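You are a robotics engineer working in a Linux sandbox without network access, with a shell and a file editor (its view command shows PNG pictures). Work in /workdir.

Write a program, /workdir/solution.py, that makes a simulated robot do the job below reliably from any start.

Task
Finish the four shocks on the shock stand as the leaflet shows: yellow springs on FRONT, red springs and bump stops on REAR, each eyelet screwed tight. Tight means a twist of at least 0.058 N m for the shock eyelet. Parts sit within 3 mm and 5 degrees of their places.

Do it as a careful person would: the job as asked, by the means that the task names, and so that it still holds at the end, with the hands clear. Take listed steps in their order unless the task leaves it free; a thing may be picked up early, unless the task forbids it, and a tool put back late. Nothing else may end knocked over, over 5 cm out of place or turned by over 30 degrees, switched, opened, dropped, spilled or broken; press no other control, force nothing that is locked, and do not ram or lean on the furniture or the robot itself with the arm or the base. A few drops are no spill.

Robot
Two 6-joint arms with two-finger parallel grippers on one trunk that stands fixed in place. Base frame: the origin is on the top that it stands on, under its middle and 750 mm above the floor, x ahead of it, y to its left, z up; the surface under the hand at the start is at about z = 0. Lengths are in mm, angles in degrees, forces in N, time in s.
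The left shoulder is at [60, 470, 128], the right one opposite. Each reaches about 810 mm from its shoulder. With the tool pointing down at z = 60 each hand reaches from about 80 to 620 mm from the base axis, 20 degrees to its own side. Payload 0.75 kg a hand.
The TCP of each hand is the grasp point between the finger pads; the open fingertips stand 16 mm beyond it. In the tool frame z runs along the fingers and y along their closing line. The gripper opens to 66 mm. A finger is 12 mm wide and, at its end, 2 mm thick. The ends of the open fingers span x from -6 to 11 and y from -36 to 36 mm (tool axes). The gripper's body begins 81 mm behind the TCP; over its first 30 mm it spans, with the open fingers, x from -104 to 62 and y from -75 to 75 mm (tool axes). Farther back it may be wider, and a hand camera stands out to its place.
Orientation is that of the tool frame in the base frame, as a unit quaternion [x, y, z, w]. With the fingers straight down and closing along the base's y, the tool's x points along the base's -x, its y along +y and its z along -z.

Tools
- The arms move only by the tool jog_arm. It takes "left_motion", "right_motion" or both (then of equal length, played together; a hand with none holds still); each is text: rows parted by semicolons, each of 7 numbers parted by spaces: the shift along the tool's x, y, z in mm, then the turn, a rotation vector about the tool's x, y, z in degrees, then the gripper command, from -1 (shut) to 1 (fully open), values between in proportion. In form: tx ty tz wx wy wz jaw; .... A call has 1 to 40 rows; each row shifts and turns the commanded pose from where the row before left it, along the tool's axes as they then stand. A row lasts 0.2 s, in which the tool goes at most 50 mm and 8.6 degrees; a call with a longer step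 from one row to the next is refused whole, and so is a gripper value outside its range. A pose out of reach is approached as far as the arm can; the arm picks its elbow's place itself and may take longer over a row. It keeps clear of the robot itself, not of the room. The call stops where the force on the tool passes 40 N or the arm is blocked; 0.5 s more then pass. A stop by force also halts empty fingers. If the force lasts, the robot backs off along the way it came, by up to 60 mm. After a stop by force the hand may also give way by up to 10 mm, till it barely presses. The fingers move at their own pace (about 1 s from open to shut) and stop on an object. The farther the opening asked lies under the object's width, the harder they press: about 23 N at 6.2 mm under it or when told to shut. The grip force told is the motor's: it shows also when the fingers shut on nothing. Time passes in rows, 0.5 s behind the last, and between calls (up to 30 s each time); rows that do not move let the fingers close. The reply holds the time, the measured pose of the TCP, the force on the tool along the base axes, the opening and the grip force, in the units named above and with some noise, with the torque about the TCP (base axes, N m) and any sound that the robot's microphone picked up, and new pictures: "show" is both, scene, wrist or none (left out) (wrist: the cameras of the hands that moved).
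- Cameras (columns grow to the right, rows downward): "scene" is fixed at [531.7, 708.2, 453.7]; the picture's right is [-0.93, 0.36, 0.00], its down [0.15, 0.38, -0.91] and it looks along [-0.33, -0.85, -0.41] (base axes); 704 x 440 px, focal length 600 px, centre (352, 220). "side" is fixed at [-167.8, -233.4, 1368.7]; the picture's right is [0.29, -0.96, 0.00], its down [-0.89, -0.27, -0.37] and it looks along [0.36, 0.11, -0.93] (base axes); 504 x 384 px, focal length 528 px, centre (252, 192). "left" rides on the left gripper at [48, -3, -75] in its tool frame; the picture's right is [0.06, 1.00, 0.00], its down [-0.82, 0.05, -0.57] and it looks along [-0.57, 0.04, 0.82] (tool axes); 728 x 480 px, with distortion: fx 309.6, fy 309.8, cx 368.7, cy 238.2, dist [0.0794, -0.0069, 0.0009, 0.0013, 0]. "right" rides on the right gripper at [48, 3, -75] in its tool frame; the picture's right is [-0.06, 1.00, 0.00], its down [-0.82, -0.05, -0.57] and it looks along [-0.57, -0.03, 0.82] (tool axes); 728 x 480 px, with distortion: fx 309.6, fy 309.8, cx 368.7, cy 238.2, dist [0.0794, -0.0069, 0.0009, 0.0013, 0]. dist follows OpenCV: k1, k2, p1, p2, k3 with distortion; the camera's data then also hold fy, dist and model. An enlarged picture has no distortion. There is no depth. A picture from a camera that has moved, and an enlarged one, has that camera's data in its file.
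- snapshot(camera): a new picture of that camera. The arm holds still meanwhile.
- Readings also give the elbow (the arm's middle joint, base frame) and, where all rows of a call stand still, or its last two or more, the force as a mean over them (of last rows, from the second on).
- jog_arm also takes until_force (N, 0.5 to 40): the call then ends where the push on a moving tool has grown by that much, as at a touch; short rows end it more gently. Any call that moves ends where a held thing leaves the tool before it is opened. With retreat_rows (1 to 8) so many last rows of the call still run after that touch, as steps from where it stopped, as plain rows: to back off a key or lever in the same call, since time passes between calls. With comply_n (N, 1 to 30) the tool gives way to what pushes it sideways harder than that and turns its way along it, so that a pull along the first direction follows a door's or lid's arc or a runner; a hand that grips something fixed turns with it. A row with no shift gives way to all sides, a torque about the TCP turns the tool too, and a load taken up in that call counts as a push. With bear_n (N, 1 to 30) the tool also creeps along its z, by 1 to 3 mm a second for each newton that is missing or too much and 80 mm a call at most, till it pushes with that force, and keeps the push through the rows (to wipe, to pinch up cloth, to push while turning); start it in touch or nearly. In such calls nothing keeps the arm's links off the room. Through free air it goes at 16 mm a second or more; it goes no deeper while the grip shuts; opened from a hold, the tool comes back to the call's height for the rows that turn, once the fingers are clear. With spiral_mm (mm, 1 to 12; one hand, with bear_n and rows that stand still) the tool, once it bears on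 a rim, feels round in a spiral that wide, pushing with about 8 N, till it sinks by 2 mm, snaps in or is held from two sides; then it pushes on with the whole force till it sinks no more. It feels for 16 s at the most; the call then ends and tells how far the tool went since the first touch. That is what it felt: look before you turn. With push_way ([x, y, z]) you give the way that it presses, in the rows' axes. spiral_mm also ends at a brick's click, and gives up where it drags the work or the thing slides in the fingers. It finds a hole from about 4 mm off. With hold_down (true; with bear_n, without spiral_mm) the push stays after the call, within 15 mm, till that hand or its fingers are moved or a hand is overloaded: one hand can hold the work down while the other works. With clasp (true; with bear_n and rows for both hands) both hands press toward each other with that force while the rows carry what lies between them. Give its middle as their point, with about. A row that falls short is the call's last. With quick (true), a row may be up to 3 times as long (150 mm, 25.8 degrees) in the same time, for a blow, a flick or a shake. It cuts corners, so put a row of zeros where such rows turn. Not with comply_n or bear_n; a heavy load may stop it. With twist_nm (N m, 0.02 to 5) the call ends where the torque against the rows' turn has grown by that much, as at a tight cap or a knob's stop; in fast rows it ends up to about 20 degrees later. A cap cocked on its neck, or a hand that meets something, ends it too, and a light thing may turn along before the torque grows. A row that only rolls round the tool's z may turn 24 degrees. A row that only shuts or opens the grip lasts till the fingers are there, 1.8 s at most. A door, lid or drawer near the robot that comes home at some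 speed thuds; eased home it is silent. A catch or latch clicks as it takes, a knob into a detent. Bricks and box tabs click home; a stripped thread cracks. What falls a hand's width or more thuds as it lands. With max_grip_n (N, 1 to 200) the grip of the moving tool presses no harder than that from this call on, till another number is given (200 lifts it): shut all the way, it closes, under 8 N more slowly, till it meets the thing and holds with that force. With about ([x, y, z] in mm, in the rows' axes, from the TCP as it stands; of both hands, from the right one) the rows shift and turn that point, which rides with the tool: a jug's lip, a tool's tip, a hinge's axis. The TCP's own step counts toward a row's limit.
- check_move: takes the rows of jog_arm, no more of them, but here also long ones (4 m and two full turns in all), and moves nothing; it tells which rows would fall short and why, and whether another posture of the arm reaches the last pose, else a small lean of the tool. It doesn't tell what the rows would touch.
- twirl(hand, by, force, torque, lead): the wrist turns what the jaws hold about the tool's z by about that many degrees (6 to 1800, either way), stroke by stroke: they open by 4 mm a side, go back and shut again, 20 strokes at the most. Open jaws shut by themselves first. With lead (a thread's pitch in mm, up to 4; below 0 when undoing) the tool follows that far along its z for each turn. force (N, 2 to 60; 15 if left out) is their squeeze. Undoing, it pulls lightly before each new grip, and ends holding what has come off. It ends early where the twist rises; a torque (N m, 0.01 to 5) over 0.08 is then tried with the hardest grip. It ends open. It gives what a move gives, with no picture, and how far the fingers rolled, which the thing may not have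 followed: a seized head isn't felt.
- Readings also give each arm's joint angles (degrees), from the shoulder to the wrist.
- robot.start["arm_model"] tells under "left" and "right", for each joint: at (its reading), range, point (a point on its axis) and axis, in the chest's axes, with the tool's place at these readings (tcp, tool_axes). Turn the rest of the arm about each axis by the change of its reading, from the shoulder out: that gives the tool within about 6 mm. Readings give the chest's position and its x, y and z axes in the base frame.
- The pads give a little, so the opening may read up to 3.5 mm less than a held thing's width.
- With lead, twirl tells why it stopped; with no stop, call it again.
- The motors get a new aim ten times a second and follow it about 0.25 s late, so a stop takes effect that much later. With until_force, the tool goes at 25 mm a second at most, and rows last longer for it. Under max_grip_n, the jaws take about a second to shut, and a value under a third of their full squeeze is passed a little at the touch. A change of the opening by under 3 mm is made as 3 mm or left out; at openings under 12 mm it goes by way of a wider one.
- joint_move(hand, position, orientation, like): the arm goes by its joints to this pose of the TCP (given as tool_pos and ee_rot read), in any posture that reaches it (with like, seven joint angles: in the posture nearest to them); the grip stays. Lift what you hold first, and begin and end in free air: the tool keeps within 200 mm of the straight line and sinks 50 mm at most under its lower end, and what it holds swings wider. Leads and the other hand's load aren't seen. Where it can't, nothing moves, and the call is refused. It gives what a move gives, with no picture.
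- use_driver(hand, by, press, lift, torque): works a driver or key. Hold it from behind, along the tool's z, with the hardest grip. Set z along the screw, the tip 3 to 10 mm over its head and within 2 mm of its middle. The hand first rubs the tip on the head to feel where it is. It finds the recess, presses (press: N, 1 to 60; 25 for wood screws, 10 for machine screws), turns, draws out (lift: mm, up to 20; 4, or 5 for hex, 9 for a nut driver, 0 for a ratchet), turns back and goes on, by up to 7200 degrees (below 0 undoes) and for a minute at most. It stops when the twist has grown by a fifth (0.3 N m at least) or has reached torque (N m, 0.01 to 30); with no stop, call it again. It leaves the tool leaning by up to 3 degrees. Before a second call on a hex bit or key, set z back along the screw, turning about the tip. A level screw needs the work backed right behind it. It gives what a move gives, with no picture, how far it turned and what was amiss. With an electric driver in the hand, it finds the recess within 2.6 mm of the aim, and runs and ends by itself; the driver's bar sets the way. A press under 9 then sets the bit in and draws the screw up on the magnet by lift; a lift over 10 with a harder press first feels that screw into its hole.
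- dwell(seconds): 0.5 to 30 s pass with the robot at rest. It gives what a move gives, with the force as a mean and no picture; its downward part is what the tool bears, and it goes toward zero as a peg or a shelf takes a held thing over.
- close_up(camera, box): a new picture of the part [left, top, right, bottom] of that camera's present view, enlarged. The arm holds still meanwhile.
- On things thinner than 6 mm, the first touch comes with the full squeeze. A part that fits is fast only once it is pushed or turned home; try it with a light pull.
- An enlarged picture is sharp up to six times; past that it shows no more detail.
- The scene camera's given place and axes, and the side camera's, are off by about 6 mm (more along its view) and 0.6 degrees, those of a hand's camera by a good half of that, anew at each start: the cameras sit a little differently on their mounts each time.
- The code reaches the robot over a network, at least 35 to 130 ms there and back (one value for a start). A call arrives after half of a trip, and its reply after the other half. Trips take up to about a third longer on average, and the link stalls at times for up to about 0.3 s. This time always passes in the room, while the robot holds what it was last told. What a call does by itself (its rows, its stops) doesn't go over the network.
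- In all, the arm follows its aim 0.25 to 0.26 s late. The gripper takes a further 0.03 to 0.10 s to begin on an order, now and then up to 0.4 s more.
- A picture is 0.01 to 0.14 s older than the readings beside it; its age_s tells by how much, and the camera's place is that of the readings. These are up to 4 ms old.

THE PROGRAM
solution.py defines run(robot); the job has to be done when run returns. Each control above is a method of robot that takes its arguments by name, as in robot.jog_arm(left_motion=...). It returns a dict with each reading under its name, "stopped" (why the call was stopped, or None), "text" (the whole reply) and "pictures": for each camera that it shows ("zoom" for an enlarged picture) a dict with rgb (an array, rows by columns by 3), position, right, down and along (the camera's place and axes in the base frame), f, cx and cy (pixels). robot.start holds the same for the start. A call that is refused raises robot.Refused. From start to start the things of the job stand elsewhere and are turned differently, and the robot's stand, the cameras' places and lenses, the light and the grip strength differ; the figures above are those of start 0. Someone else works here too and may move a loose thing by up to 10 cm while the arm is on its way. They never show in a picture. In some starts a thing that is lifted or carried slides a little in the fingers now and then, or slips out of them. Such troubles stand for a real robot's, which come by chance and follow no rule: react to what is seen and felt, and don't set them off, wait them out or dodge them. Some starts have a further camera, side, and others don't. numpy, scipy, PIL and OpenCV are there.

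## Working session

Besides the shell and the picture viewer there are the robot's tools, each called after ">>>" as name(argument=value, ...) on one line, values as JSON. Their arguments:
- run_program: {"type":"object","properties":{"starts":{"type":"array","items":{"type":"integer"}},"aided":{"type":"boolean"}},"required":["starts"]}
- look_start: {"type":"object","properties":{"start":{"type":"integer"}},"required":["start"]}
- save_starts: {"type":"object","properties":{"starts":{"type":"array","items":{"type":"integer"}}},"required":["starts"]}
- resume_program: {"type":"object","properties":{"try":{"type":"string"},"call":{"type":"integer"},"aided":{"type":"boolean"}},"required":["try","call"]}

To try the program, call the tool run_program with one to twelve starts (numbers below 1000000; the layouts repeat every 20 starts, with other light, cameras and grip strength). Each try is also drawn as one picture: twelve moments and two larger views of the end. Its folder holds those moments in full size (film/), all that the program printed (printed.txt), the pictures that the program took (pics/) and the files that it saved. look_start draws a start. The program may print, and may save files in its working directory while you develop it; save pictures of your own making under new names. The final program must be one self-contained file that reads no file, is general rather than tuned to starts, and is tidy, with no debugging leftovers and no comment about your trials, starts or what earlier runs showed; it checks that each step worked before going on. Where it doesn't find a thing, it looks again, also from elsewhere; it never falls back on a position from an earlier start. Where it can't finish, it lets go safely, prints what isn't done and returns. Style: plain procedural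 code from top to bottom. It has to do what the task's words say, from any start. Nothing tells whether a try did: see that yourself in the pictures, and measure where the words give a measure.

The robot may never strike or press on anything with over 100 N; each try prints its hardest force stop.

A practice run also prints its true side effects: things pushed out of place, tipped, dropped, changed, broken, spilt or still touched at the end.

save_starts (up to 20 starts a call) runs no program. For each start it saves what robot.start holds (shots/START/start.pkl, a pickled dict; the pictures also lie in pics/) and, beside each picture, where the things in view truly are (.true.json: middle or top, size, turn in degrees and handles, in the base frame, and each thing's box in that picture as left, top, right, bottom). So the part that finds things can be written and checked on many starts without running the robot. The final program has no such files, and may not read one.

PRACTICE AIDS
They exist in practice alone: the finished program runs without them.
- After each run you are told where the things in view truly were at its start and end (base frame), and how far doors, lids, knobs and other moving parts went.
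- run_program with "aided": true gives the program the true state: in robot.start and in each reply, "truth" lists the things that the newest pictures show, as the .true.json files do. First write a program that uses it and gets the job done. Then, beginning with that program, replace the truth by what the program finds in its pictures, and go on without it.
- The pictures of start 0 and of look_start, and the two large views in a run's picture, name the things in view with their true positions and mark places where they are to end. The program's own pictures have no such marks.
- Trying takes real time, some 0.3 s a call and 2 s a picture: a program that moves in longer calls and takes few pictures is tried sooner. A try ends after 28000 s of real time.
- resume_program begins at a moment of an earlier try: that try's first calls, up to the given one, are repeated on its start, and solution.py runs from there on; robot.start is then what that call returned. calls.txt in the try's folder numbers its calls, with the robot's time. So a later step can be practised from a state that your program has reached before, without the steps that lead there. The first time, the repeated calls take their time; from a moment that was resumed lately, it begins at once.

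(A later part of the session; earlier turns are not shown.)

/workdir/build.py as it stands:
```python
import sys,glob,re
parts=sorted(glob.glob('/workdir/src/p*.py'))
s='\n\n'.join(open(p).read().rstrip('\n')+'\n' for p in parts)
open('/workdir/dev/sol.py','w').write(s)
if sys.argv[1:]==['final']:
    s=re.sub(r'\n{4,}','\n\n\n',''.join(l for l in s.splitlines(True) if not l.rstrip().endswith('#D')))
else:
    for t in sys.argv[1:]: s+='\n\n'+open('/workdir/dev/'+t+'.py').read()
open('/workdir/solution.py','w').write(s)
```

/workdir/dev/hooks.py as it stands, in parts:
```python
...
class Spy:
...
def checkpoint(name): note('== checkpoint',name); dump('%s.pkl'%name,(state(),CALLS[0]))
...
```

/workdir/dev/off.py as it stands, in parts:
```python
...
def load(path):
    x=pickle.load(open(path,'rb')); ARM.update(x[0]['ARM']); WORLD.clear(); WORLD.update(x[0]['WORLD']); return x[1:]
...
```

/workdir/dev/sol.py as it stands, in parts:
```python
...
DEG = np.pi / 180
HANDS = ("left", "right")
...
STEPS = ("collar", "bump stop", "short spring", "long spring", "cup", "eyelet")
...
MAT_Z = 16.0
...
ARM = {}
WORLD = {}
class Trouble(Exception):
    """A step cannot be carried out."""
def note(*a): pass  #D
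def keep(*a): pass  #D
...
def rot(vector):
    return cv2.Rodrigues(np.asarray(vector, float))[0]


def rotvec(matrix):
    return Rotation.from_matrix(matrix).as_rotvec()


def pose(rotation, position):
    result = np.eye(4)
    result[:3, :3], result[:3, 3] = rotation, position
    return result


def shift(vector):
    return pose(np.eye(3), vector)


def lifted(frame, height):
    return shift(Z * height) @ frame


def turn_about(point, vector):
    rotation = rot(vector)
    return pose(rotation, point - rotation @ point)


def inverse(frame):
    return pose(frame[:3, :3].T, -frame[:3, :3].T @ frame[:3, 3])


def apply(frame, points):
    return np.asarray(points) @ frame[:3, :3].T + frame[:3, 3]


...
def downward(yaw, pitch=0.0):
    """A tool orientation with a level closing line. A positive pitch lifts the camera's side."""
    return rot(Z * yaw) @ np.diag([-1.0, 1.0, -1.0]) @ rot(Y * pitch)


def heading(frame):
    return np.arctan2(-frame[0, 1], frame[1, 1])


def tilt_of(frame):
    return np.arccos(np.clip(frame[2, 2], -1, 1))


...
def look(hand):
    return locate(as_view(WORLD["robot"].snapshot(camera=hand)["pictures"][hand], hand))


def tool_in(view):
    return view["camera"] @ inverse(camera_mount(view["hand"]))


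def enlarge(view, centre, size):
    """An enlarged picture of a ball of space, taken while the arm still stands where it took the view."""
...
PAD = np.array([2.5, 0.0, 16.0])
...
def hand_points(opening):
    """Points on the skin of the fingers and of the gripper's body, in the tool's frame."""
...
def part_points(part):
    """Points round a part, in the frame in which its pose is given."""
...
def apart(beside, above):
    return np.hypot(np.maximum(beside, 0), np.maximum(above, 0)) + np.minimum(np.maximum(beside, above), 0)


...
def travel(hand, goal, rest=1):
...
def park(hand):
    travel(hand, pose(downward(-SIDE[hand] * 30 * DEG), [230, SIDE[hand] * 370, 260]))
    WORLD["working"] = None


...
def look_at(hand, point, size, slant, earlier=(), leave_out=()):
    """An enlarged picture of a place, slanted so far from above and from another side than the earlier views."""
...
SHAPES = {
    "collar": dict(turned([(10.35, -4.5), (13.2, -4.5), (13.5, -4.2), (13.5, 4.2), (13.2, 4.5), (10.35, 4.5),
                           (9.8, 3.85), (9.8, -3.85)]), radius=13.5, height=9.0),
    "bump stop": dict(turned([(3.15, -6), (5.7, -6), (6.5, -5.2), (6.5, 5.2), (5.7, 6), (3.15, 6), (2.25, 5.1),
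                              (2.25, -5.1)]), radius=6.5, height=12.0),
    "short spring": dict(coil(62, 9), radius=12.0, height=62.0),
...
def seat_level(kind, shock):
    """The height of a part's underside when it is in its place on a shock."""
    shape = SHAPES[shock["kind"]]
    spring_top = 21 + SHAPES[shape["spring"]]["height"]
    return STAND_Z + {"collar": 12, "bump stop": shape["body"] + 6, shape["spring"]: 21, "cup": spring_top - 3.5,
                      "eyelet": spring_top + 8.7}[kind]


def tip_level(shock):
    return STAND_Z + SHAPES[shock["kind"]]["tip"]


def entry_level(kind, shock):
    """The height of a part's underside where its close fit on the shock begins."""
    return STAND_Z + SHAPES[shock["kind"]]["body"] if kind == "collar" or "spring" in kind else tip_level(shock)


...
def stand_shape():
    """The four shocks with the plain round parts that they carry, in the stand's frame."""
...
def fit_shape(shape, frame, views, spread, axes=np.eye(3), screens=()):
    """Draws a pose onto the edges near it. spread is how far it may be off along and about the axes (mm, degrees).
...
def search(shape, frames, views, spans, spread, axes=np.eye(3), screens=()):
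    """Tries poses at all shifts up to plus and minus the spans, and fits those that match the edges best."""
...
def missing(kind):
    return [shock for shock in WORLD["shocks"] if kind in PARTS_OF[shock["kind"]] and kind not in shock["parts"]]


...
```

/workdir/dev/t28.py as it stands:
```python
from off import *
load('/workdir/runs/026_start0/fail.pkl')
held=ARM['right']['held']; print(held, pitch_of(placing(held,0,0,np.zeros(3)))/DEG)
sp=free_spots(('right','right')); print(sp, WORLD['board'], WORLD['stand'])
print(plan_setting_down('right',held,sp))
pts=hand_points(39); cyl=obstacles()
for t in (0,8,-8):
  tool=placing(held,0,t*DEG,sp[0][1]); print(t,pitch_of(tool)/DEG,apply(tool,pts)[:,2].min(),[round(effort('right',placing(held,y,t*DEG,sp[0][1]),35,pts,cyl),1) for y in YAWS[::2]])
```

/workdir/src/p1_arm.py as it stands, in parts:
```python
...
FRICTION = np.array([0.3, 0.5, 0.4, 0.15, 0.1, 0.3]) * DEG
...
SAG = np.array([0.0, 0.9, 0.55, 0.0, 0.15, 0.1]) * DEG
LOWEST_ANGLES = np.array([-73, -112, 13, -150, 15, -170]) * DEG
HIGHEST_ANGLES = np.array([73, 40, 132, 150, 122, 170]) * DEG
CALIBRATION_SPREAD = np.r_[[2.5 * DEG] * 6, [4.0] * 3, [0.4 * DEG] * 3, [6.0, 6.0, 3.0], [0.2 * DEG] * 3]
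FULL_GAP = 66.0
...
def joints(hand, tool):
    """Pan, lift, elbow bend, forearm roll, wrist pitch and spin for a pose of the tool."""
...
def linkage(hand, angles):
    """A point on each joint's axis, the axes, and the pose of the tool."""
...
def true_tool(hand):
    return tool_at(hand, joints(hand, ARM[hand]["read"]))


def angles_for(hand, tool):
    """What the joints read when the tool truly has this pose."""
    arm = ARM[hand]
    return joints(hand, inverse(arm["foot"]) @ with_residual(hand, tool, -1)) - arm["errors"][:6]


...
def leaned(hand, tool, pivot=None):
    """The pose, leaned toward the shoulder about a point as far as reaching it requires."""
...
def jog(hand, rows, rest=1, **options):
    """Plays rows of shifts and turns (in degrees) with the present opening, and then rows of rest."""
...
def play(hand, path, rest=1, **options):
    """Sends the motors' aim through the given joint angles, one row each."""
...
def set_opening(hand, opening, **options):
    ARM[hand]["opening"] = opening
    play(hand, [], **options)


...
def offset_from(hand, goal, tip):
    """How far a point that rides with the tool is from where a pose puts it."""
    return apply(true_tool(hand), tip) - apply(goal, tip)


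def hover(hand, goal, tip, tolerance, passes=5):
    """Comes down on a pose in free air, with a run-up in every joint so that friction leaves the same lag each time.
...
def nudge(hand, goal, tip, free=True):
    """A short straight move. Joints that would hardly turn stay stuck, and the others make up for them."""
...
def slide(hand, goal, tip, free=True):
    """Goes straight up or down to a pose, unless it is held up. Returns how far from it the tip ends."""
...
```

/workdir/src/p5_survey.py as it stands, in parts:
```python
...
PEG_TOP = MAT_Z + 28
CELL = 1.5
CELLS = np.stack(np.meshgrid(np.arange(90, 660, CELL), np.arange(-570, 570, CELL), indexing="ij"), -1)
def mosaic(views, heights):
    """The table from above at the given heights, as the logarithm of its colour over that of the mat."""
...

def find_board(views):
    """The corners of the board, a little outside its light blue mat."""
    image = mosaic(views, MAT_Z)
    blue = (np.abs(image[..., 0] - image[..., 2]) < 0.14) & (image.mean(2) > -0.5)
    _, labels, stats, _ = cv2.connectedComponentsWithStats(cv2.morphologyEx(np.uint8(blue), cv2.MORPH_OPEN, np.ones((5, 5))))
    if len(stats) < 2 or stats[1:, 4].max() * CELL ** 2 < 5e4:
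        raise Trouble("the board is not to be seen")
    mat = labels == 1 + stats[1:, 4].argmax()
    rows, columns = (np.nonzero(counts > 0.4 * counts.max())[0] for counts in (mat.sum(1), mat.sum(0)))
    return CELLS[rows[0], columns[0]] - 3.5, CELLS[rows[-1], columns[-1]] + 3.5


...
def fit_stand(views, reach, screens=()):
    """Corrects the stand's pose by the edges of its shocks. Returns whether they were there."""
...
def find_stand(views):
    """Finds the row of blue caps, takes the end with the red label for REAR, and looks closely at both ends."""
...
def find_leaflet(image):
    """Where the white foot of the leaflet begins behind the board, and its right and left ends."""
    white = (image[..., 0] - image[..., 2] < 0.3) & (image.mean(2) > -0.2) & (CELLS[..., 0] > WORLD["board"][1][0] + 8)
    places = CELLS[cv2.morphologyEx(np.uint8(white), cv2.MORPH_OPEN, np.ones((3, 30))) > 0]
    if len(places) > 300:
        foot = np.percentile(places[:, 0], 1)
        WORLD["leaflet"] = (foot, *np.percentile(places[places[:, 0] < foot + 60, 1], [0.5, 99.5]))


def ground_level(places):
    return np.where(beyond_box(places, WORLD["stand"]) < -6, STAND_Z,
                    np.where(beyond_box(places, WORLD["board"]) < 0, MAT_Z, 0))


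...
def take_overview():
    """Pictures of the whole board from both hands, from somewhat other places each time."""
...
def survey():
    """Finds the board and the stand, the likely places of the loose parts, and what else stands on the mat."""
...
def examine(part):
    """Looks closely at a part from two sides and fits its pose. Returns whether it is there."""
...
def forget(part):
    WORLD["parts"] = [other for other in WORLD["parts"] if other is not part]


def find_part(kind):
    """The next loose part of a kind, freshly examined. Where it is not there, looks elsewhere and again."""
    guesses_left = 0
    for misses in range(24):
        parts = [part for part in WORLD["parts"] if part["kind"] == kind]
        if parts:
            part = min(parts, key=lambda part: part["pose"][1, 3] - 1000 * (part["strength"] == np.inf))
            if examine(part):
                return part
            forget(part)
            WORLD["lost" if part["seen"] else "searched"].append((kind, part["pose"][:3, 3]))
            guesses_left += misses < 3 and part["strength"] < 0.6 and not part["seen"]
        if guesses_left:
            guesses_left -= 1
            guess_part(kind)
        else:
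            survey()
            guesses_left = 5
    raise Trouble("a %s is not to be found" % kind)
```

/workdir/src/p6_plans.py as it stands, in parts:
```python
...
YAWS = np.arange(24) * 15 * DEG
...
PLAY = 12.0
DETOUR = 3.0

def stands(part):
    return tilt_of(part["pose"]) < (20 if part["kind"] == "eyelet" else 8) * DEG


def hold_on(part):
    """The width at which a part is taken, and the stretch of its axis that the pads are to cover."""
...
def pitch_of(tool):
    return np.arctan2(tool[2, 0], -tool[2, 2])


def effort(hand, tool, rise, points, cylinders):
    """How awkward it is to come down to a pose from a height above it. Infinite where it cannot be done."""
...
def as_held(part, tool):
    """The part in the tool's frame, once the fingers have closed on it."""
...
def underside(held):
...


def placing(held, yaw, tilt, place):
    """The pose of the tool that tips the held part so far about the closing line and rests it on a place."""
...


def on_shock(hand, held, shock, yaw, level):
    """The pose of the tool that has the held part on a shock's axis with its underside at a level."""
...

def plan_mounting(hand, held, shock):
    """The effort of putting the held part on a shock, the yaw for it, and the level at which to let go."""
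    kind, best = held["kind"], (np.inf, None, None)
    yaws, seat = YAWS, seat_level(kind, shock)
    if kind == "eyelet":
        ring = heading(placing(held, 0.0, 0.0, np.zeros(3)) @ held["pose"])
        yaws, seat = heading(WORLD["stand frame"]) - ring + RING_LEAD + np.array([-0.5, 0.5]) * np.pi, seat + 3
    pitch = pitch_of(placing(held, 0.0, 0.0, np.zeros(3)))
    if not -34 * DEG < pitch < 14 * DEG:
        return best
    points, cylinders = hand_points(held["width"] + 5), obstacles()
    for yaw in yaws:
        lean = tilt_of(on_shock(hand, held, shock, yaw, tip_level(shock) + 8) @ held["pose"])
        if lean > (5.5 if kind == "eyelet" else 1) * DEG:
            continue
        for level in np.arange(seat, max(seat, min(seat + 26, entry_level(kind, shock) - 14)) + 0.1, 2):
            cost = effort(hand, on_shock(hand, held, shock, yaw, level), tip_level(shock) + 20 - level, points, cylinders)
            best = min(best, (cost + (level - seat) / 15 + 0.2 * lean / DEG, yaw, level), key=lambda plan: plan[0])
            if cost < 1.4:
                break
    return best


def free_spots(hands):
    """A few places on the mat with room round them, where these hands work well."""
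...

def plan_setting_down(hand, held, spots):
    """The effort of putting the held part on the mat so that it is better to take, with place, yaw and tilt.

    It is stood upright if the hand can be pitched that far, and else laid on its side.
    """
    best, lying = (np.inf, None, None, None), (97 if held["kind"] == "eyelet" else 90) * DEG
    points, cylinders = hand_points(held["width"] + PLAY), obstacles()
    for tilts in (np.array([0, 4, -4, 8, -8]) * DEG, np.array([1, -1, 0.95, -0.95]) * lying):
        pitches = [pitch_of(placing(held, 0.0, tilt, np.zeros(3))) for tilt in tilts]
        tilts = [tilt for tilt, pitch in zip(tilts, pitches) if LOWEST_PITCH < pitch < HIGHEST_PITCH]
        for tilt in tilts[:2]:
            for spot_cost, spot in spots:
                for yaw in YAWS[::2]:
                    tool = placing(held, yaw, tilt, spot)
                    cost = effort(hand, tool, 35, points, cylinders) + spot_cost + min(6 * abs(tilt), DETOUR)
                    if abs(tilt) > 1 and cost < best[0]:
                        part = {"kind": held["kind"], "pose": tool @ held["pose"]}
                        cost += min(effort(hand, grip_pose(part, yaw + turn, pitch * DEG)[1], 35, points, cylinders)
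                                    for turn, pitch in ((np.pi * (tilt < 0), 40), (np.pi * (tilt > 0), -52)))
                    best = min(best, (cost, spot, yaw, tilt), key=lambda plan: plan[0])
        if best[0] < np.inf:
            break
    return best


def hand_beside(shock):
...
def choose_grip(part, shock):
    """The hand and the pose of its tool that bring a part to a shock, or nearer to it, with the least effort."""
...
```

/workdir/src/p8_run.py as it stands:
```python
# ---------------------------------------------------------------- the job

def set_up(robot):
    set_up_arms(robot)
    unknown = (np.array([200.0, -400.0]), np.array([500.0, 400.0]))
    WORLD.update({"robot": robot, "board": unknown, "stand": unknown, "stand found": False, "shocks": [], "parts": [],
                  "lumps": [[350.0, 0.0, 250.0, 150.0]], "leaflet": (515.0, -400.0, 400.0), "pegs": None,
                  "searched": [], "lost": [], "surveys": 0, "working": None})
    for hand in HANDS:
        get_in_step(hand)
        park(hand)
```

```bash
cd /workdir; python3 - <<'E'
import pickle
s=pickle.load(open('shots/0/start.pkl','rb')); print(s['arm_model']['left']['range'])
E
python3 - <<'E'
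import re
def sub(path,a,b):
    s=open(path).read(); assert s.count(a)==1,(path,a,s.count(a)); open(path,'w').write(s.replace(a,b))
sub('src/p1_arm.py','15, -170]) * DEG','15, -160]) * DEG'); sub('src/p1_arm.py','122, 170]) * DEG','122, 160]) * DEG')
open('src/p1_arm.py','a').write('''

def sink(hand, goal, tip, twists=np.zeros(5)):
    """Lowers the tool to a pose's height by the shoulder alone, which keeps it from straying, and twists it meanwhile."""
    arm = ARM[hand]
    now = joints(hand, arm["read"])
    points, axes, tool = linkage(hand, now)
    turn = -offset_from(hand, goal, tip)[2] / np.cross(axes[1], apply(tool, tip) - points[1])[2]
    play(hand, [now - arm["sag"] - arm["bias"] + [0, FRICTION[1] + turn * (i + 1) / len(twists), 0, 0, 0, twist]
                for i, twist in enumerate(twists)])
    note("sink", offset_from(hand, goal, tip), len(twists), arm["force"], arm["gap"])  #D
    return offset_from(hand, goal, tip)
''')
sub('src/p5_survey.py','''    places = CELLS[cv2.morphologyEx(np.uint8(white), cv2.MORPH_OPEN, np.ones((3, 30))) > 0]
''','''    places = CELLS[largest_blob(white, (3, 30))]
''')
sub('src/p5_survey.py','''    _, labels, stats, _ = cv2.connectedComponentsWithStats(cv2.morphologyEx(np.uint8(blue), cv2.MORPH_OPEN, np.ones((5, 5))))
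    if len(stats) < 2 or stats[1:, 4].max() * CELL ** 2 < 5e4:
        raise Trouble("the board is not to be seen")
    mat = labels == 1 + stats[1:, 4].argmax()
''','''    mat = largest_blob(blue, (5, 5))
    if mat.sum() * CELL ** 2 < 5e4:
        raise Trouble("the board is not to be seen")
''')
sub('src/p5_survey.py','''def find_board(views):''','''def largest_blob(mask, least_size):
    labels = cv2.connectedComponents(cv2.morphologyEx(np.uint8(mask), cv2.MORPH_OPEN, np.ones(least_size)))[1]
    return labels == 1 + np.bincount(labels.ravel(), minlength=2)[1:].argmax()


def find_board(views):''')
sub('src/p5_survey.py','''            if examine(part):
                return part''','''            if part.pop("stuck on", None) or examine(part):
                return part''')
# plans
sub('src/p6_plans.py','''    pitch = pitch_of(placing(held, 0.0, 0.0, np.zeros(3)))
    if not -34 * DEG < pitch < 14 * DEG:
        return best
''','''    excess = max(abs(pitch_of(placing(held, 0.0, 0.0, np.zeros(3))) / DEG + 10) - 24, 0)
    if excess > 8:
        return best
''')
sub('src/p6_plans.py','''            best = min(best, (cost + (level - seat) / 15 + 0.2 * lean / DEG, yaw, level), key=lambda plan: plan[0])
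''','''            total = cost + (level - seat) / 30 + 0.2 * lean / DEG + 0.5 * excess
            best = min(best, (total, yaw, level), key=lambda plan: plan[0])
''')
sub('src/p6_plans.py','''def plan_setting_down(hand, held, spots):''','''def resting(held, yaw, tilt, spot):
    """The pose of the tool for letting go of a part on the mat, and how far the part then still has to fall."""
    tool = placing(held, yaw, tilt, spot)
    fall = max(MAT_Z + 0.8 - apply(tool, hand_points(held["width"]))[:, 2].min(), 0)
    return lifted(tool, fall), fall


def plan_setting_down(hand, held, spots):''')
sub('src/p6_plans.py','''        for tilt in tilts[:2]:
            for spot_cost, spot in spots:
                for yaw in YAWS[::2]:
                    tool = placing(held, yaw, tilt, spot)
                    cost = effort(hand, tool, 35, points, cylinders) + spot_cost + min(6 * abs(tilt), DETOUR)
''','''        for tilt in tilts[:3]:
            for spot_cost, spot in spots:
                for yaw in YAWS[::2]:
                    tool, fall = resting(held, yaw, tilt, spot)
                    cost = effort(hand, tool, 35, points, cylinders) + spot_cost + min(6 * abs(tilt), DETOUR) + fall / 3
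''')
E
cat > src/p7_work.py <<'E'
# ---------------------------------------------------------------- handling the parts

TWISTS = np.array([8, 16, 8, 0, -8, -16, -8, 0]) * DEG


def holds_something(hand):
    return ARM[hand]["opening"] == 0 and ARM[hand]["gap"] > 2.5


def let_go(hand):
    """Opens the fingers a little and draws them straight up off the part."""
    arm = ARM[hand]
    set_opening(hand, min(arm["held"]["width"] + PLAY, FULL_GAP))
    arm["held"] = None
    slide(hand, lifted(true_tool(hand), 15), PAD, False)


def add_loose_part(kind, frame):
    WORLD["parts"].append({"kind": kind, "pose": frame, "strength": np.inf, "seen": True, "failed grips": []})
    return WORLD["parts"][-1]


def pick(hand, part, grip):
    """Takes a last look at a part, grips it, and lifts it off its peg or whatever it rests on."""
    arm, shape, centre = ARM[hand], SHAPES[part["kind"]], part["pose"][:3, 3]
    width = hold_on(part)[0]
    rise = part_points(part)[:, 2].max() + 4 - apply(grip, hand_points(width))[:, 2].min()
    arm["opening"] = width + PLAY
    travel(hand, lifted(grip, rise + 12), rest=3)
    view = enlarge(look(hand), centre, 45 + 0.7 * shape["height"])
    frame, score, share = fit_shape(shape, part["pose"], [view], [0.7, 0.7, 0.3, 1, 1, 2],
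                                    screens=[(stand_shape(), WORLD["stand frame"])])
    note("last look", frame[:3, 3] - centre, score, share)  #D
    keep("last", dict(part), [view], frame)  #D
    if share < 0.15:
        raise Trouble("the %s is no longer where it was" % part["kind"])
    grip = shift((frame[:3, 3] - centre) * [1, 1, 0]) @ grip
    part["pose"] = shift((frame[:3, 3] - centre) * [1, 1, 0]) @ part["pose"]
    hover(hand, lifted(grip, rise), PAD, 1.2, 3)
    free = arm["force"][2]
    offset = slide(hand, grip, PAD, False)
    for _ in range(2):
        if abs(offset[2]) > 1.3 and arm["force"][2] < free + 10:
            offset = nudge(hand, grip, PAD, False)
    part["failed grips"].append(grip)
    if offset[2] > 3:
        raise Trouble("the fingers did not get down round the %s" % part["kind"])
    set_opening(hand, 0.0, max_grip_n=200)
    note("shut", offset_from(hand, grip, PAD), arm["gap"])  #D
    if not holds_something(hand):
        raise Trouble("the fingers closed without the %s" % part["kind"])
    arm["held"] = as_held(part, true_tool(hand))
    forget(part)
    if stands(part) and part["kind"] not in ("collar", "cup") and part["strength"] < np.inf:
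        WORLD["lumps"].append([*centre[:2], 0.85 * shape["radius"], min(PEG_TOP, MAT_Z + 0.8 * shape["height"])])
    tops = [tip_level(shock) for shock in WORLD["shocks"] if np.linalg.norm(shock["foot"][:2] - centre[:2]) < 10]
    height = max([30 if "spring" in part["kind"] else 14] + [top + 8 + shape["height"] / 2 - centre[2] for top in tops])
    slide(hand, lifted(grip, height), PAD, False)


def check_held(hand, view):
    """Measures how the part really sits between the fingers. Returns by how much it had turned, or None if unseen."""
    if not holds_something(hand):
        raise Trouble("the %s has slipped out of the fingers" % ARM[hand]["held"]["kind"])
    held, tool = ARM[hand]["held"], tool_in(view)
    shape, expected, axes = SHAPES[held["kind"]], tool @ held["pose"], tool[:3, :3]
    near = fit_shape(shape, expected, [view], [0.8, 0.8, 0.8, 1, 2.5, 3], axes)
    frames = [tool @ turn_about(PAD - 5 * Z, Y * turn * DEG) @ held["pose"] for turn in range(-48, 49, 6)]
    far = search(shape, frames, [view], [axes[:, 0] * 8, axes[:, 2] * 12], [3, 0.8, 3, 1.5, 10, 10], axes)
    frame, score, share = far if far[1] > near[1] + 0.15 * abs(near[1]) + 3 else near
    note("held", (inverse(tool) @ frame)[:3, 3] - held["pose"][:3, 3], rotvec(axes.T @ frame[:3, :3] @ expected[:3, :3].T @ axes) / DEG, near[1:], far[1:])  #D
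    keep("held", dict(held), [view], frame)  #D
    if share < 0.13:
        return None
    held["pose"] = inverse(tool) @ frame
    return np.arccos(min(frame[:3, 2] @ expected[:3, 2], 1))


def set_down(hand, shock):
    """Puts the held part on the mat, to be taken anew."""
    held = ARM[hand]["held"]
    for _ in range(3):
        cost, spot, yaw, tilt = plan_setting_down(hand, held, free_spots((hand, hand_beside(shock))))
        if spot is None:
            raise Trouble("there is no place to put the %s down" % held["kind"])
        note("set down", spot, yaw / DEG, tilt / DEG, pitch_of(placing(held, yaw, tilt, spot)) / DEG, cost)  #D
        travel(hand, placing(held, yaw, tilt, spot + Z * 25), rest=3)
        view = look(hand)
        size = 45 + SHAPES[held["kind"]]["height"]
        if (check_held(hand, enlarge(view, apply(tool_in(view), held["pose"][:3, 3]), size)) or 0) < 3 * DEG:
            break
    goal, tip = resting(held, yaw, tilt, spot)[0], underside(held)
    hover(hand, lifted(goal, 9), tip, 3.0, 2)
    height = sink(hand, goal, tip)[2]
    for _ in range(3):
        if height > 0.7:
            height = sink(hand, lifted(goal, -1), tip)[2] - 1
    add_loose_part(held["kind"], true_tool(hand) @ held["pose"])
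    let_go(hand)


def thread(hand, shock, yaw, release):
    """Takes the held part down a shock to a level. Returns False, with the part lifted off again, if it jams."""
    def at(level):
        return on_shock(hand, held, shock, yaw, level)

    held = ARM[hand]["held"]
    kind, tip, entry, above = held["kind"], underside(held), entry_level(held["kind"], shock), tip_level(shock) + 4
    on_body = entry < tip_level(shock)
    hover(hand, at(above), tip, 1.5 if on_body else 0.8)
    for attempt in range(4 * on_body):
        if attempt:
            slide(hand, at(entry + 18), tip, False)
        if np.hypot(*slide(hand, at(entry + 4), tip)[:2]) < 1.2:
            break
    depth = min(entry - release, 9)
    for attempt in range(4 if on_body else 2):
        twists = np.tile(TWISTS, 1 + (attempt == 0)) * (kind == "collar") if attempt == 0 else TWISTS * (1 if on_body else 0.4)
        if sink(hand, at(entry - depth - 3), tip, twists if twists.any() else np.zeros(5))[2] < 3 + 0.4 * depth:
            if release < entry - depth - 2:
                slide(hand, at(release), tip, False)
            return True
    note("blocked")  #D
    slide(hand, at(above + 6), tip, False)
    return False


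def mount(hand, shock):
    """Puts the held part on a shock. Returns False, still holding it, if that cannot be done with this grip."""
    held = ARM[hand]["held"]
    kind, above = held["kind"], tip_level(shock) + 4
    for _ in range(5):
        cost, yaw, release = plan_mounting(hand, held, shock)
        if yaw is None:
            return False
        note("mount", kind, shock["along"], yaw / DEG, release - seat_level(kind, shock), cost)  #D
        travel(hand, on_shock(hand, held, shock, yaw, above + 12), rest=3)
        view = enlarge(look(hand), np.r_[shock["foot"][:2], above + SHAPES[kind]["height"] / 2 - 12], 110)
        turned_by = check_held(hand, view)
        if turned_by is None:
            return False
        if not fit_stand([view], 5, [(SHAPES[kind], tool_in(view) @ held["pose"])]):
            find_stand(take_overview())
        elif turned_by < 4 * DEG and thread(hand, shock, yaw, release):
            let_go(hand)
            return True
    return False


def pose_on_shock(kind, shock, views, levels, tilts):
    """The best fit of a part that is on a shock with its underside near one of some levels."""
    shape = SHAPES[kind]
    spins = range(0, 180, 15) if kind == "eyelet" else range(0, 360, 45) if "spring" in kind else [0]
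    frames = [pose(rot(tilt) @ rot(Z * spin * DEG), [*shock["foot"][:2], level + shape["height"] / 2])
              for level in levels for tilt in tilts for spin in spins]
    spread = [0.4, 0.4, 3, 2, 2, 20] if len(tilts) == 1 else [1.5, 1.5, 3, 8, 8, 20]
    frame, score, share = search(shape, frames, views, [Z * 6], spread, screens=[(stand_shape(), WORLD["stand frame"])])
    note("on shock", kind, frame[:3, 3] - [*shock["foot"][:2], seat_level(kind, shock) + shape["height"] / 2], rotvec(frame[:3, :3]) / DEG, score, share)  #D
    keep("seat", {"kind": kind}, views, frame)  #D
    return frame, score, share


def is_seated(kind, shock, frame):
    height = frame[2, 3] - SHAPES[kind]["height"] / 2 - seat_level(kind, shock)
    return tilt_of(frame) < 6 * DEG and height < (5.5 if kind == "eyelet" or "spring" in kind else 1.8)


def inspect(hand, kind, shock):
    """The pose of the part just put on a shock, or None. Looks from more sides unless it is plainly in its place."""
    views, seat, entry = [], seat_level(kind, shock), entry_level(kind, shock)
    middle = np.r_[shock["foot"][:2], (seat + entry + SHAPES[kind]["height"]) / 2]
    for _ in range(2):
        views.append(look_at(hand, middle, 120, 42 * DEG, views, [shock]))
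        frame, score, share = pose_on_shock(kind, shock, views, [seat + 2], [np.zeros(3)])
        if share > 0.26 and is_seated(kind, shock, frame):
            return frame
    tilts = [np.zeros(3)] + [rot(Z * turn * DEG)[0] * 13 * DEG for turn in range(0, 360, 60) if "spring" not in kind]
    cocked = pose_on_shock(kind, shock, views, np.arange(entry - 3, seat - 3, -11), tilts)
    frame, score, share = max((frame, score, share), cocked, key=lambda fit: fit[1])
    return frame if share > 0.19 else None


def bring_part(kind, shock):
    """One round of taking a part and bringing it onto a shock, or onto the mat on its way there."""
    part = find_part(kind)
    hand, grip = choose_grip(part, shock)
    pick(hand, part, grip)
    if not mount(hand, shock):
        set_down(hand, shock)
        return
    frame = inspect(hand, kind, shock)
    if frame is None:
        WORLD["lost"].append((kind, shock["foot"]))
        raise Trouble("the %s has not stayed on the shock" % kind)
    if not is_seated(kind, shock, frame):
        add_loose_part(kind, frame)["stuck on"] = shock
        raise Trouble("the %s has got stuck on its way down" % kind)
    shock["parts"][kind] = frame[2, 3] - SHAPES[kind]["height"] / 2
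    shock["ring"] = heading(frame)


def recover(shock):
    """After a mishap, puts down what is still held, and opens fingers that have lost their part."""
    for hand in HANDS:
        arm = ARM[hand]
        if arm["held"] is not None and holds_something(hand):
            set_down(hand, shock)
        elif arm["opening"] == 0:
            if arm["held"] is not None:
                WORLD["lost"].append((arm["held"]["kind"], true_tool(hand)[:3, 3]))
            arm["held"] = None
            set_opening(hand, 30.0)
E
sed -i 's/^DETOUR = 3.0/DETOUR = 3.0\nRING_LEAD = 0.0 * DEG/' src/p6_plans.py
python3 build.py hooks r1; python3 dev/t28.py | tail -4; python3 - <<'E'
import sys; sys.path.insert(0,'/workdir/dev')
from off import *
for r in ('026_start0','026_start1'):
    V,=load('/workdir/runs/%s/views1.pkl'%r); load('/workdir/runs/%s/survey.pkl'%r); find_leaflet(mosaic(V,ground_level(CELLS)+6)); print(WORLD['leaflet'],WORLD['board'])
E
```

```text
[[-175.0, 175.0], [-104.0, 70.0], [0.0, 0.0], [2.0, 178.0], [-175.0, 175.0], [-105.0, 126.0], [-175.0, 175.0]]
(np.float64(2.571266154747144), array([ 240.00, -225.00,   16.00]), np.float64(2.6179938779914944), np.float64(0.0))
0 -34.74355702422994 13.403325079061368 [inf, inf, inf, inf, inf, inf, inf, inf, inf, inf, inf, inf]
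8 -26.732540393071595 15.16100530929399 [inf, np.float64(2.2), np.float64(1.3), np.float64(1.1), np.float64(1.4), np.float64(1.9), np.float64(1.4), inf, inf, np.float64(1.9), np.float64(2.0), inf]
-8 -42.75158955104417 15.39134310562098 [inf, inf, inf, np.float64(1.6), inf, inf, inf, inf, inf, np.float64(2.5), inf, inf]
(np.float64(520.5), np.float64(-288.0), np.float64(132.0)) (array([ 208.00, -390.50]), array([ 491.00,  231.50]))
(np.float64(510.0), np.float64(-114.0), np.float64(304.5)) (array([ 208.00, -281.00]), array([ 491.00,  341.00]))
```

```bash
cd /workdir; python3 - <<'E'
def sub(path,a,b):
    s=open(path).read(); assert s.count(a)==1,(path,a,s.count(a)); open(path,'w').write(s.replace(a,b))
sub('src/p1_arm.py','15, -160]) * DEG','15, -157]) * DEG'); sub('src/p1_arm.py','122, 160]) * DEG','122, 157]) * DEG')
s=open('src/p7_work.py').read(); a=s.index('    depth = min(entry - release, 9)'); b=s.index('    note("blocked")')
s=s[:a]+'''    depth, wanted = 0.0, min(entry - release, 9)
    for swing in (1, 1, 1, 1, 1) if kind == "collar" else (0, 0, 1, 1) if on_body else (0, 0, 0.4):
        aim = min(max(depth, 0) + 7, wanted + 3)
        depth = aim - sink(hand, at(entry - aim), tip, swing * TWISTS if swing else np.zeros(4))[2]
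        if depth > wanted - 2:
            if release < entry - depth - 2:
                slide(hand, at(release), tip, False)
            return True
'''+s[b:]
s=s.replace('''    shock["ring"] = heading(frame)
''','''    shock.update(ring=heading(frame), turned=0.0)
''')
open('src/p7_work.py','w').write(s)
E
git mv 2>/dev/null; mv src/p8_run.py src/p9_run.py
cat > src/p8_screw.py <<'E'
# ---------------------------------------------------------------- screwing the eyelets on

THREAD_LENGTH = 4 * 360 * DEG
SCREW_GRIP = 12
SCREW_OPENING = 27.0
RING_MIDDLE = np.array([0.0, 0.0, 14.5])


def roll(hand, opening, turn):
    """Opens or shuts the fingers, and then turns the tool about its own axis."""
    arm, count = ARM[hand], int(abs(turn) / (23.5 * DEG)) + 1
    arm.update(opening=opening, aim=arm["aim"] @ pose(rot(Z * turn), [0, 0, 0]))
    stop = jog(hand, [np.zeros(6)] + [np.r_[np.zeros(5), turn / DEG / count]] * count, max_grip_n=SCREW_GRIP)
    if stop:
        raise Trouble("the %s arm was stopped at an eyelet: %s" % (hand, stop))


def ring_grip(hand, shock):
    """The pose of the tool that has its axis on the shaft and its pads on the flats of the eyelet's ring."""
    ring = np.r_[shock["foot"][:2], seat_level("eyelet", shock) + 22]
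    tools = [leaned(hand, pose(downward(shock["ring"] + half), ring + RING_MIDDLE), ring) for half in (0, np.pi)]
    return min(tools, key=lambda tool: abs(angles_for(hand, tool)[5]))


def settle_on_ring(hand, shock):
    """Brings the open fingers back onto the shaft's axis if they have strayed, and takes the strain off the joints."""
    arm, grip = ARM[hand], ring_grip(hand, shock)
    for _ in range(3):
        offset = offset_from(hand, grip, RING_MIDDLE)
        if np.hypot(*offset[:2]) < 1.3 and abs(offset[2]) < 2:
            break
        nudge(hand, leaned(hand, lifted(grip, 7), apply(lifted(grip, 7), RING_MIDDLE)), RING_MIDDLE, False)
        nudge(hand, grip, RING_MIDDLE, False)
    play(hand, [joints(hand, arm["read"]) - arm["sag"] - arm["bias"]])


def turn_until_tight(hand, shock):
    """Turns the ring by half turns, and near the thread's end by small steps, until its twist forces the jaws apart.

    At this squeeze they give way at about twice the twist that is asked for.
    """
    arm, gaps = ARM[hand], []
    roll(hand, 0.0, 0.0)
    while shock["turned"] < 2 * THREAD_LENGTH:
        note("screw", shock["turned"] / DEG, joints(hand, arm["read"])[5] / DEG, arm["gap"], arm["twist"], offset_from(hand, ring_grip(hand, shock), RING_MIDDLE), arm["force"])  #D
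        if gaps and arm["gap"] > np.median(gaps) + 0.9:
            return
        if not 4.5 < arm["gap"] < 8.5:
            raise Trouble("the fingers are not on the flats of the eyelet")
        gaps.append(arm["gap"])
        ahead, spin = THREAD_LENGTH - 12 * DEG - shock["turned"], joints(hand, arm["aim"])[5]
        if spin > (60 if ahead > 30 * DEG else 130) * DEG:
            roll(hand, SCREW_OPENING, -np.pi)
            shock["ring"], spin = heading(true_tool(hand)), spin - np.pi
            if np.abs(offset_from(hand, ring_grip(hand, shock), RING_MIDDLE) * [1, 1, 0.6]).max() > 1.5:
                settle_on_ring(hand, shock)
                spin = joints(hand, arm["aim"])[5]
        step = min(ahead, 95 * DEG - spin) if ahead > 30 * DEG else max(ahead, 5 * DEG) if ahead > -60 * DEG else 25 * DEG
        roll(hand, 0.0, step)
        shock["turned"] += step
    raise Trouble("the eyelet turns without getting tight")


def screw_on(shock):
    """Screws a shock's eyelet tight, and looks whether it has come all the way down."""
    hand, seat = hand_beside(shock), seat_level("eyelet", shock)
    ARM[hand]["opening"] = SCREW_OPENING
    travel(hand, leaned(hand, lifted(ring_grip(hand, shock), 26)), rest=3)
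    view = enlarge(look(hand), np.r_[shock["foot"][:2], seat], 110)
    fit_stand([view], 3)
    frame, _, share = pose_on_shock("eyelet", shock, [view], [seat + 2], [np.zeros(3)])
    grip = ring_grip(hand, shock)
    hover(hand, leaned(hand, lifted(grip, 11), apply(lifted(grip, 11), RING_MIDDLE)), RING_MIDDLE, 1.0)
    slide(hand, grip, RING_MIDDLE, False)
    settle_on_ring(hand, shock)
    turn_until_tight(hand, shock)
    set_opening(hand, SCREW_OPENING)
    slide(hand, lifted(true_tool(hand), 15), RING_MIDDLE, False)
    frame = inspect(hand, "eyelet", shock)
    if frame is None or frame[2, 3] - SHAPES["eyelet"]["height"] / 2 > seat + 1.6:
        raise Trouble("the eyelet is not down on its cup")
    shock["tight"] = True
E
cat > dev/r1.py <<'E'
def work(steps):
    try:
        for kind in steps:
            for shock in sorted(missing(kind),key=lambda s:s['foot'][1]):
                for i in range(6):
                    if kind in shock['parts']: break
                    try: recover(shock); bring_part(kind,shock)
                    except Trouble as e: note('TROUBLE',e)
                else: raise Trouble('gave up')
                checkpoint('%s%d'%(kind.replace(' ',''),shock['along']))
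                if kind=='eyelet': screw_on(shock); checkpoint('tight%d'%shock['along'])
        park(WORLD['working'])
    except Exception: note(traceback.format_exc()); checkpoint('fail')
def run(robot):
    set_up(Spy(robot)); survey(); checkpoint('survey')
    note(np.array(WORLD['lumps']).tolist(),WORLD['leaflet'])
    work(STEPS)
E
cat >> dev/hooks.py <<'E'
_survey=survey
def survey():
    if WORLD['surveys']>=4: raise RuntimeError('too many surveys')
    note('SURVEY'); _survey()
E
python3 build.py hooks r1; python3 -c "import solution"
```

```text
(no output)
```

>>> run_program(starts=[0,1])

```text
start 0: the program ran to its end; ended at 1245 s after 633 calls; force stops 0; side effects: none; picture: runs/029_start0/film.png
truly, at the start (base frame, mm): preload collar middle [323.0, 152.0, 21.0], turned -65.0 degrees; short spring middle [430.0, 143.0, 47.0], turned -90.0 degrees; spring cup middle [465.0, 4.0, 22.0], turned -97.0 degrees; preload collar middle [512.0, -398.0, 5.0], turned 167.0 degrees; short spring middle [437.0, -215.0, 47.0], turned -131.0 degrees; spring cup middle [379.0, -405.0, 6.0], turned 147.0 degrees; preload collar middle [384.0, 96.0, 21.0], turned -44.0 degrees; long spring middle [430.0, 85.0, 54.0], turned -90.0 degrees; spring cup middle [213.0, 78.0, 22.0], turned -136.0 degrees; bump stop middle [448.0, 203.0, 22.0], turned -176.0 degrees; preload collar middle [176.0, -328.0, 5.0], turned -117.0 degrees; long spring middle [430.0, -293.0, 54.0], turned -90.0 degrees; spring cup middle [343.0, -254.0, 22.0], turned 84.0 degrees; bump stop middle [430.0, -351.0, 22.0], turned -90.0 degrees; shock eyelet middle [270.0, 201.0, 30.0], turned -90.0 degrees; shock eyelet middle [270.0, -351.0, 30.0], turned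 -90.0 degrees
truly, at the end (base frame, mm): preload collar middle [350.0, 9.0, 51.0], turned -17.0 degrees; short spring middle [350.0, 9.0, 86.0], turned -75.0 degrees; spring cup middle [465.0, 4.0, 22.0], turned -97.0 degrees; preload collar middle [349.0, -158.0, 51.0], turned -90.0 degrees; short spring middle [350.0, -46.0, 86.0], turned -132.0 degrees; spring cup middle [349.0, -159.0, 134.0], turned 103.0 degrees; preload collar middle [350.0, -47.0, 51.0], turned -30.0 degrees; long spring middle [349.0, -103.0, 93.0], turned -60.0 degrees; spring cup middle [213.0, 78.0, 22.0], turned -136.0 degrees; bump stop middle [350.0, -103.0, 108.0], turned -128.0 degrees; preload collar middle [350.0, -102.0, 51.0], turned 60.0 degrees; long spring middle [349.0, -158.0, 93.0], turned -75.0 degrees; spring cup middle [343.0, -254.0, 22.0], turned 84.0 degrees; bump stop middle [350.0, -158.0, 108.0], turned -65.0 degrees; shock eyelet middle [270.0, 201.0, 30.0], turned -90.0 degrees; shock eyelet middle [270.0, -351.0, 30.0], turned -90.0 degrees

start 1: the program ran to its end; ended at 2194 s after 1105 calls; force stops 0; side effects: shock eye is still touched; picture: runs/029_start1/film.png
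truly, at the start (base frame, mm): preload collar middle [231.0, 224.0, 21.0], turned 145.0 degrees; short spring middle [430.0, 243.0, 47.0], turned -90.0 degrees; spring cup middle [237.0, -43.0, 22.0], turned -75.0 degrees; preload collar middle [286.0, -170.0, 21.0], turned 25.0 degrees; short spring middle [430.0, -135.0, 47.0], turned -90.0 degrees; spring cup middle [177.0, -112.0, 6.0], turned 143.0 degrees; preload collar middle [221.0, 45.0, 21.0], turned 100.0 degrees; long spring middle [408.0, 190.0, 54.0], turned -179.0 degrees; spring cup middle [253.0, 120.0, 22.0], turned 106.0 degrees; bump stop middle [430.0, 301.0, 22.0], turned -90.0 degrees; preload collar middle [207.0, -300.0, 5.0], turned -68.0 degrees; long spring middle [415.0, -176.0, 54.0], turned 122.0 degrees; spring cup middle [322.0, -282.0, 22.0], turned 21.0 degrees; bump stop middle [430.0, -251.0, 22.0], turned -90.0 degrees; shock eyelet middle [291.0, 306.0, 21.0], turned 30.0 degrees; shock eyelet middle [270.0, -251.0, 30.0], turned -90.0 degrees
truly, at the end (base frame, mm): preload collar middle [350.0, 109.0, 51.0], turned 158.0 degrees; short spring middle [350.0, 109.0, 86.0], turned -45.0 degrees; spring cup middle [350.0, 54.0, 120.0], turned -109.0 degrees; preload collar middle [350.0, -3.0, 51.0], turned 23.0 degrees; short spring middle [350.0, 54.0, 86.0], turned 59.0 degrees; spring cup middle [350.0, -3.0, 134.0], turned 8.0 degrees; preload collar middle [350.0, 53.0, 51.0], turned 175.0 degrees; long spring middle [349.0, -3.0, 93.0], turned 136.0 degrees; spring cup middle [350.0, 109.0, 120.0], turned -162.0 degrees; bump stop middle [350.0, -3.0, 108.0], turned -81.0 degrees; preload collar middle [350.0, -59.0, 50.0], turned 79.0 degrees; long spring middle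 [349.0, -58.0, 93.0], turned 133.0 degrees; spring cup middle [349.0, -58.0, 134.0], turned 17.0 degrees; bump stop middle [350.0, -59.0, 108.0], turned -58.0 degrees; shock eyelet middle [291.0, 307.0, 21.0], turned 30.0 degrees; shock eyelet middle [350.0, -59.0, 154.0], turned -148.0 degrees
```

```bash
cd /workdir; cat > dev/lg.sh <<'E'
#!/bin/bash
# usage: lg.sh run [from] [to] : condensed log
awk -v a=${2:-0} -v b=${3:-99999} '($1+0>=a && $1+0<=b) || $1 !~ /^[0-9]+$/' /workdir/runs/$1/log.txt | grep -vE "^ *[0-9]+ +[0-9]+ (hover|nudge|shut|last look|grip)" | sed -E 's/ +/ /g; s/\[ /[/g; s/0\.00/0/g' | cut -c1-${W:-150}
E
chmod +x dev/lg.sh; dev/lg.sh 029_start0 | grep -vE " (examine|mount) " | head -150
```

```text
 4 4 SURVEY
 47 79 stand [3.55 7.07 0.01] [0.02 -0.02 0.01] 361.87 0.34
 47 83 == checkpoint survey
 47 83 [[430.202860058338, -241.20452057198295, 10.0, 44.0]] (520.50 -288.00 133.50)
 64 107 held [-0.34 0.68 0.18] [0.01 0.09 -0.04] (104.15 0.53) (108.43 0.55)
 64 107 stand [-0.01 0.01 0] [0.02 -0.01 -0] 163.83 0.32
 76 120 sink [-0.40 -0.20 0.69] 8 [-0.30 -1.50 1.10] 25.40
 77 122 sink [-0.46 -0.44 1.48] 8 [-0.30 -1.30 1.30] 25.40
 85 132 on shock collar [0.02 0.01 -0.13] [-0.20 0.24 -0] 70.59 0.50
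 85 132 == checkpoint collar-84
 95 145 TROUBLE the collar is no longer where it was
 102 154 SURVEY
 155 212 held [0.43 0.67 0.32] [-0 -0.12 0.01] (84.14 0.50) (87.00 0.51)
 155 213 stand [0.04 0.02 -0] [0 0 0.02] 83.77 0.33
 162 219 sink [-0.12 0.03 3.02] 8 [1.30 -1.80 0.90] 25.90
 163 221 sink [-0.07 -0.24 -1.13] 8 [-1.40 -3.40 -0.30] 25.90
 171 229 on shock collar [-0.01 -0.01 0.04] [0.15 0.37 -0] 70.84 0.50
 171 229 == checkpoint collar-28
 188 245 held [0.11 -0.14 0.07] [-0.04 0.12 0.14] (104.44 0.53) (105.67 0.54)
 188 245 stand [0.05 -0.09 -0.01] [-0 -0.01 0.04] 300.71 0.38
 194 251 sink [-0.55 0.73 4.87] 8 [-1.10 1.70 1.80] 25.90
 195 253 sink [0.14 0.22 5.90] 8 [0.50 -0.90 2.10] 25.90
 196 256 sink [0.22 0.46 3.43] 8 [-2.30 4.80 0.10] 25.90
 197 259 sink [0.28 0.45 3.73] 8 [-3.40 6.00 -1.00] 25.90
 204 268 on shock collar [0.01 0.08 0.08] [-0.08 0.13 0] 59.91 0.45
 204 268 == checkpoint collar28
 221 287 held [0.33 -0.12 0.06] [-0.05 -0.11 0.09] (123.72 0.58) (124.77 0.59)
 221 287 stand [-0.04 -0.03 -0] [-0.01 -0.01 0.03] 185.40 0.41
 227 293 sink [-0 0.79 -0.46] 8 [-2.20 4.60 -0.10] 25.40
 234 300 on shock collar [0 0.01 -0.23] [0.10 0.21 0] 46.01 0.39
 234 300 == checkpoint collar84
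 252 322 held [0.01 0.51 0.02] [0.05 0.21 0] (19.73 0.44) (19.82 0.44)
 252 322 stand [0.05 0.09 0] [0.02 -0 -0.04] 120.77 0.29
 256 326 sink [-0.23 0.34 4.86] 4 [-4.00 -5.40 5.80] 11.30
 257 328 sink [0.01 0.37 1.39] 4 [-1.40 -2.50 1.80] 11.30
 265 336 on shock bump stop [0.05 -0.04 0.11] [0.02 -0.08 0] 17.87 0.36
 265 336 == checkpoint bumpstop-84
 284 357 held [-0.36 0.11 0.34] [-0 -3.41 0.36] (9.17 0.34) (15.26 0.42)
 284 357 stand [-0.11 0.06 -0.01] [0.01 0 0.06] 169.45 0.40
 290 367 sink [-1.76 -0.40 6.42] 4 [-4.40 9.30 -0.50] 9.50
 291 369 sink [-1.46 -0.99 6.90] 4 [2.60 -5.30 8.40] 9.50
 292 371 sink [-1.86 -1.79 7.20] 8 [0.90 -4.80 6.80] 9.50
 292 371 blocked
 296 378 held [0 0.01 0.02] [-0 0.03 0.01] (7.57 0.31) (7.97 0.32)
 296 378 stand [-0.10 -0.04 -0.01] [-0 0 0.07] 189.52 0.39
 302 386 sink [2.13 0.41 6.41] 4 [-2.20 3.30 0.30] 11.30
 303 387 sink [2.15 -0.02 6.99] 4 [0.10 2.50 3.10] 11.30
 304 389 sink [1.15 -0.19 6.00] 8 [-2.40 3.80 1.20] 11.30
 304 389 blocked
 308 393 held [0.03 -0.18 -0.01] [-0.01 -0.02 0.05] (28.08 0.55) (27.69 0.54)
 308 393 stand [-0.13 0.28 -0.01] [0.01 0.02 -0.10] 149.80 0.36
 314 401 sink [0.86 0.23 1.01] 4 [-4.60 10.30 -2.90] 11.30
 315 401 sink [0.69 0.13 2.00] 4 [-2.80 4.40 -0.90] 11.30
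 323 408 on shock bump stop [0.15 0.08 0.17] [-0.16 0.09 -0] 25.67 0.42
 323 408 == checkpoint bumpstop-28
 343 431 held [0.77 0.37 0.29] [0.25 -0.22 -0.10] (28.76 0.30) (31.59 0.31)
 343 431 stand [0.03 -0.10 -0] [0.01 0.01 0.03] 142.80 0.34
 352 439 sink [-0.38 -0.19 5.46] 4 [-1.30 -1.20 0.80] 22.70
 353 440 sink [-0.24 0.36 6.40] 4 [0.20 0.90 2.30] 22.70
 354 441 sink [-0.91 -0.66 3.91] 8 [-4.30 -6.00 -0.90] 22.70
 355 443 sink [-0.51 -0.45 3.37] 8 [1.70 1.90 2.00] 22.70
 362 449 on shock short spring [-0.02 0.03 1.98] [0.04 -0.06 -92.68] 42.18 0.37
 362 449 == checkpoint shortspring28
 382 469 held [-0.11 -0.14 -0.04] [0.15 -0.98 -0.11] (21.34 0.28) (21.65 0.28)
 382 469 stand [-0.09 -0.04 -0.01] [0.01 0.01 -0.09] 114.79 0.25
 387 473 sink [-0.42 0.36 4.76] 4 [-0.80 0.80 1.40] 23.20
 388 474 sink [-0.11 -0.34 5.00] 4 [0.60 -0.40 2.10] 23.20
 389 477 sink [0.26 0.49 3.01] 8 [-0.70 -0.30 0.80] 23.20
 396 482 on shock short spring [-0.10 -0.15 0.62] [-0.01 0.11 -88.69] 23.54 0.30
 396 482 == checkpoint shortspring84
 416 504 held [0.26 0.41 0.09] [0.13 -0.31 -0.02] (31.57 0.29) (35.52 0.30)
 416 504 stand [-0.01 0.10 -0] [0.02 0.03 -0.07] 109.90 0.26
 423 512 sink [-1.05 -1.20 1.89] 4 [0.40 -0.50 1.70] 23.20
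 424 513 sink [-1.18 -1.30 -0.06] 4 [-1.70 -1.90 0.10] 23.20
 431 519 on shock long spring [-0.11 0.16 1.18] [-0.20 0.13 -2.24] 26.33 0.29
 431 519 == checkpoint longspring-84
 454 548 held [0.14 0.56 0.09] [0.11 -2.68 -0.79] (27.10 0.28) (26.00 0.28)
 454 548 stand [-0.02 0.24 0] [0.01 0 -0.12] -71.95 0.13
 491 614 TROUBLE the left hand cannot look at that place
 491 615 set down [435.00 -135.00 16.00] 90 0 -27.51 1.58
 495 620 held [0.07 0.10 -0.01] [-0.12 -0.44 0.31] (59.70 0.38) (59.19 0.38)
 498 623 sink [-0.58 -1.96 1.45] 5 [-2.30 -1.90 0.40] 23.20
 499 625 sink [-0.94 -2.25 1.05] 5 [-4.30 -2.80 0.10] 23.20
 522 653 held [0.64 0.19 -0.14] [1.02 -0 1.14] (9.60 0.23) (16.91 0.25)
 522 654 stand [-2.13 2.65 -0] [0 -0 19.68] -396.57 0.02
 565 737 stand [4.40 8.76 -0.01] [-0.01 0.02 0.72] -9.95 0.20
 569 745 held [-0.22 0.05 -0.04] [0.16 -0.14 0.10] (20.69 0.26) (23.07 0.27)
 569 745 stand [0.31 0.19 0] [0.02 0.01 -0.08] 50.79 0.23
 576 754 sink [0.96 1.35 6.74] 4 [-0.90 -2.20 4.60] 22.70
 577 756 sink [1.66 0.80 5.59] 4 [0 -1.90 5.20] 22.70
 578 759 sink [0.94 0.20 1.91] 8 [-1.90 -2.60 -0.10] 22.70
 579 761 sink [0.67 -0.30 0.45] 8 [-2.30 -2.70 -0.70] 22.70
 586 772 on shock long spring [-0.04 0.03 0.26] [-0.29 0.37 -2.33] 30.02 0.31
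 586 772 == checkpoint longspring-28
 603 792 held [0.83 0.58 0.54] [0.01 -0.03 0] (22.44 0.44) (25.69 0.47)
 603 792 stand [0.05 0.12 0] [0.02 0 -0.16] 14.37 0.22
 607 797 sink [-0.39 0.42 4.60] 4 [-1.10 -1.70 3.80] 24.80
 608 799 sink [0.46 -0.06 2.62] 4 [-1.20 -2.00 3.60] 24.80
 609 802 sink [0.37 -0.24 -0.04] 8 [0 -1.30 2.10] 24.80
 615 809 on shock cup [0.09 -0.02 -0.59] [-0.29 0.57 0] 40.39 0.51
 615 809 == checkpoint cup-84
 621 820 TROUBLE no hand can take the cup where it lies
 627 832 TROUBLE no hand can take the cup where it lies
 633 842 Traceback (most recent call last):
 File "solution.py", line 1843, in work
 try: recover(shock); bring_part(kind,shock)
 ~~~~~~~~~~^^^^^^^^^^^^
 File "solution.py", line 1677, in bring_part
 part = find_part(kind)
 File "solution.py", line 1281, in find_part
 survey()
 ~~~~~~^^
 File "solution.py", line 1833, in survey
 if WORLD['surveys']>=4: raise RuntimeError('too many surveys')
 ^^^^^^^^^^^^^^^^^^^^^^^^^^^^^^^^^^^^^^
RuntimeError: too many surveys

 633 842 == checkpoint fail
```

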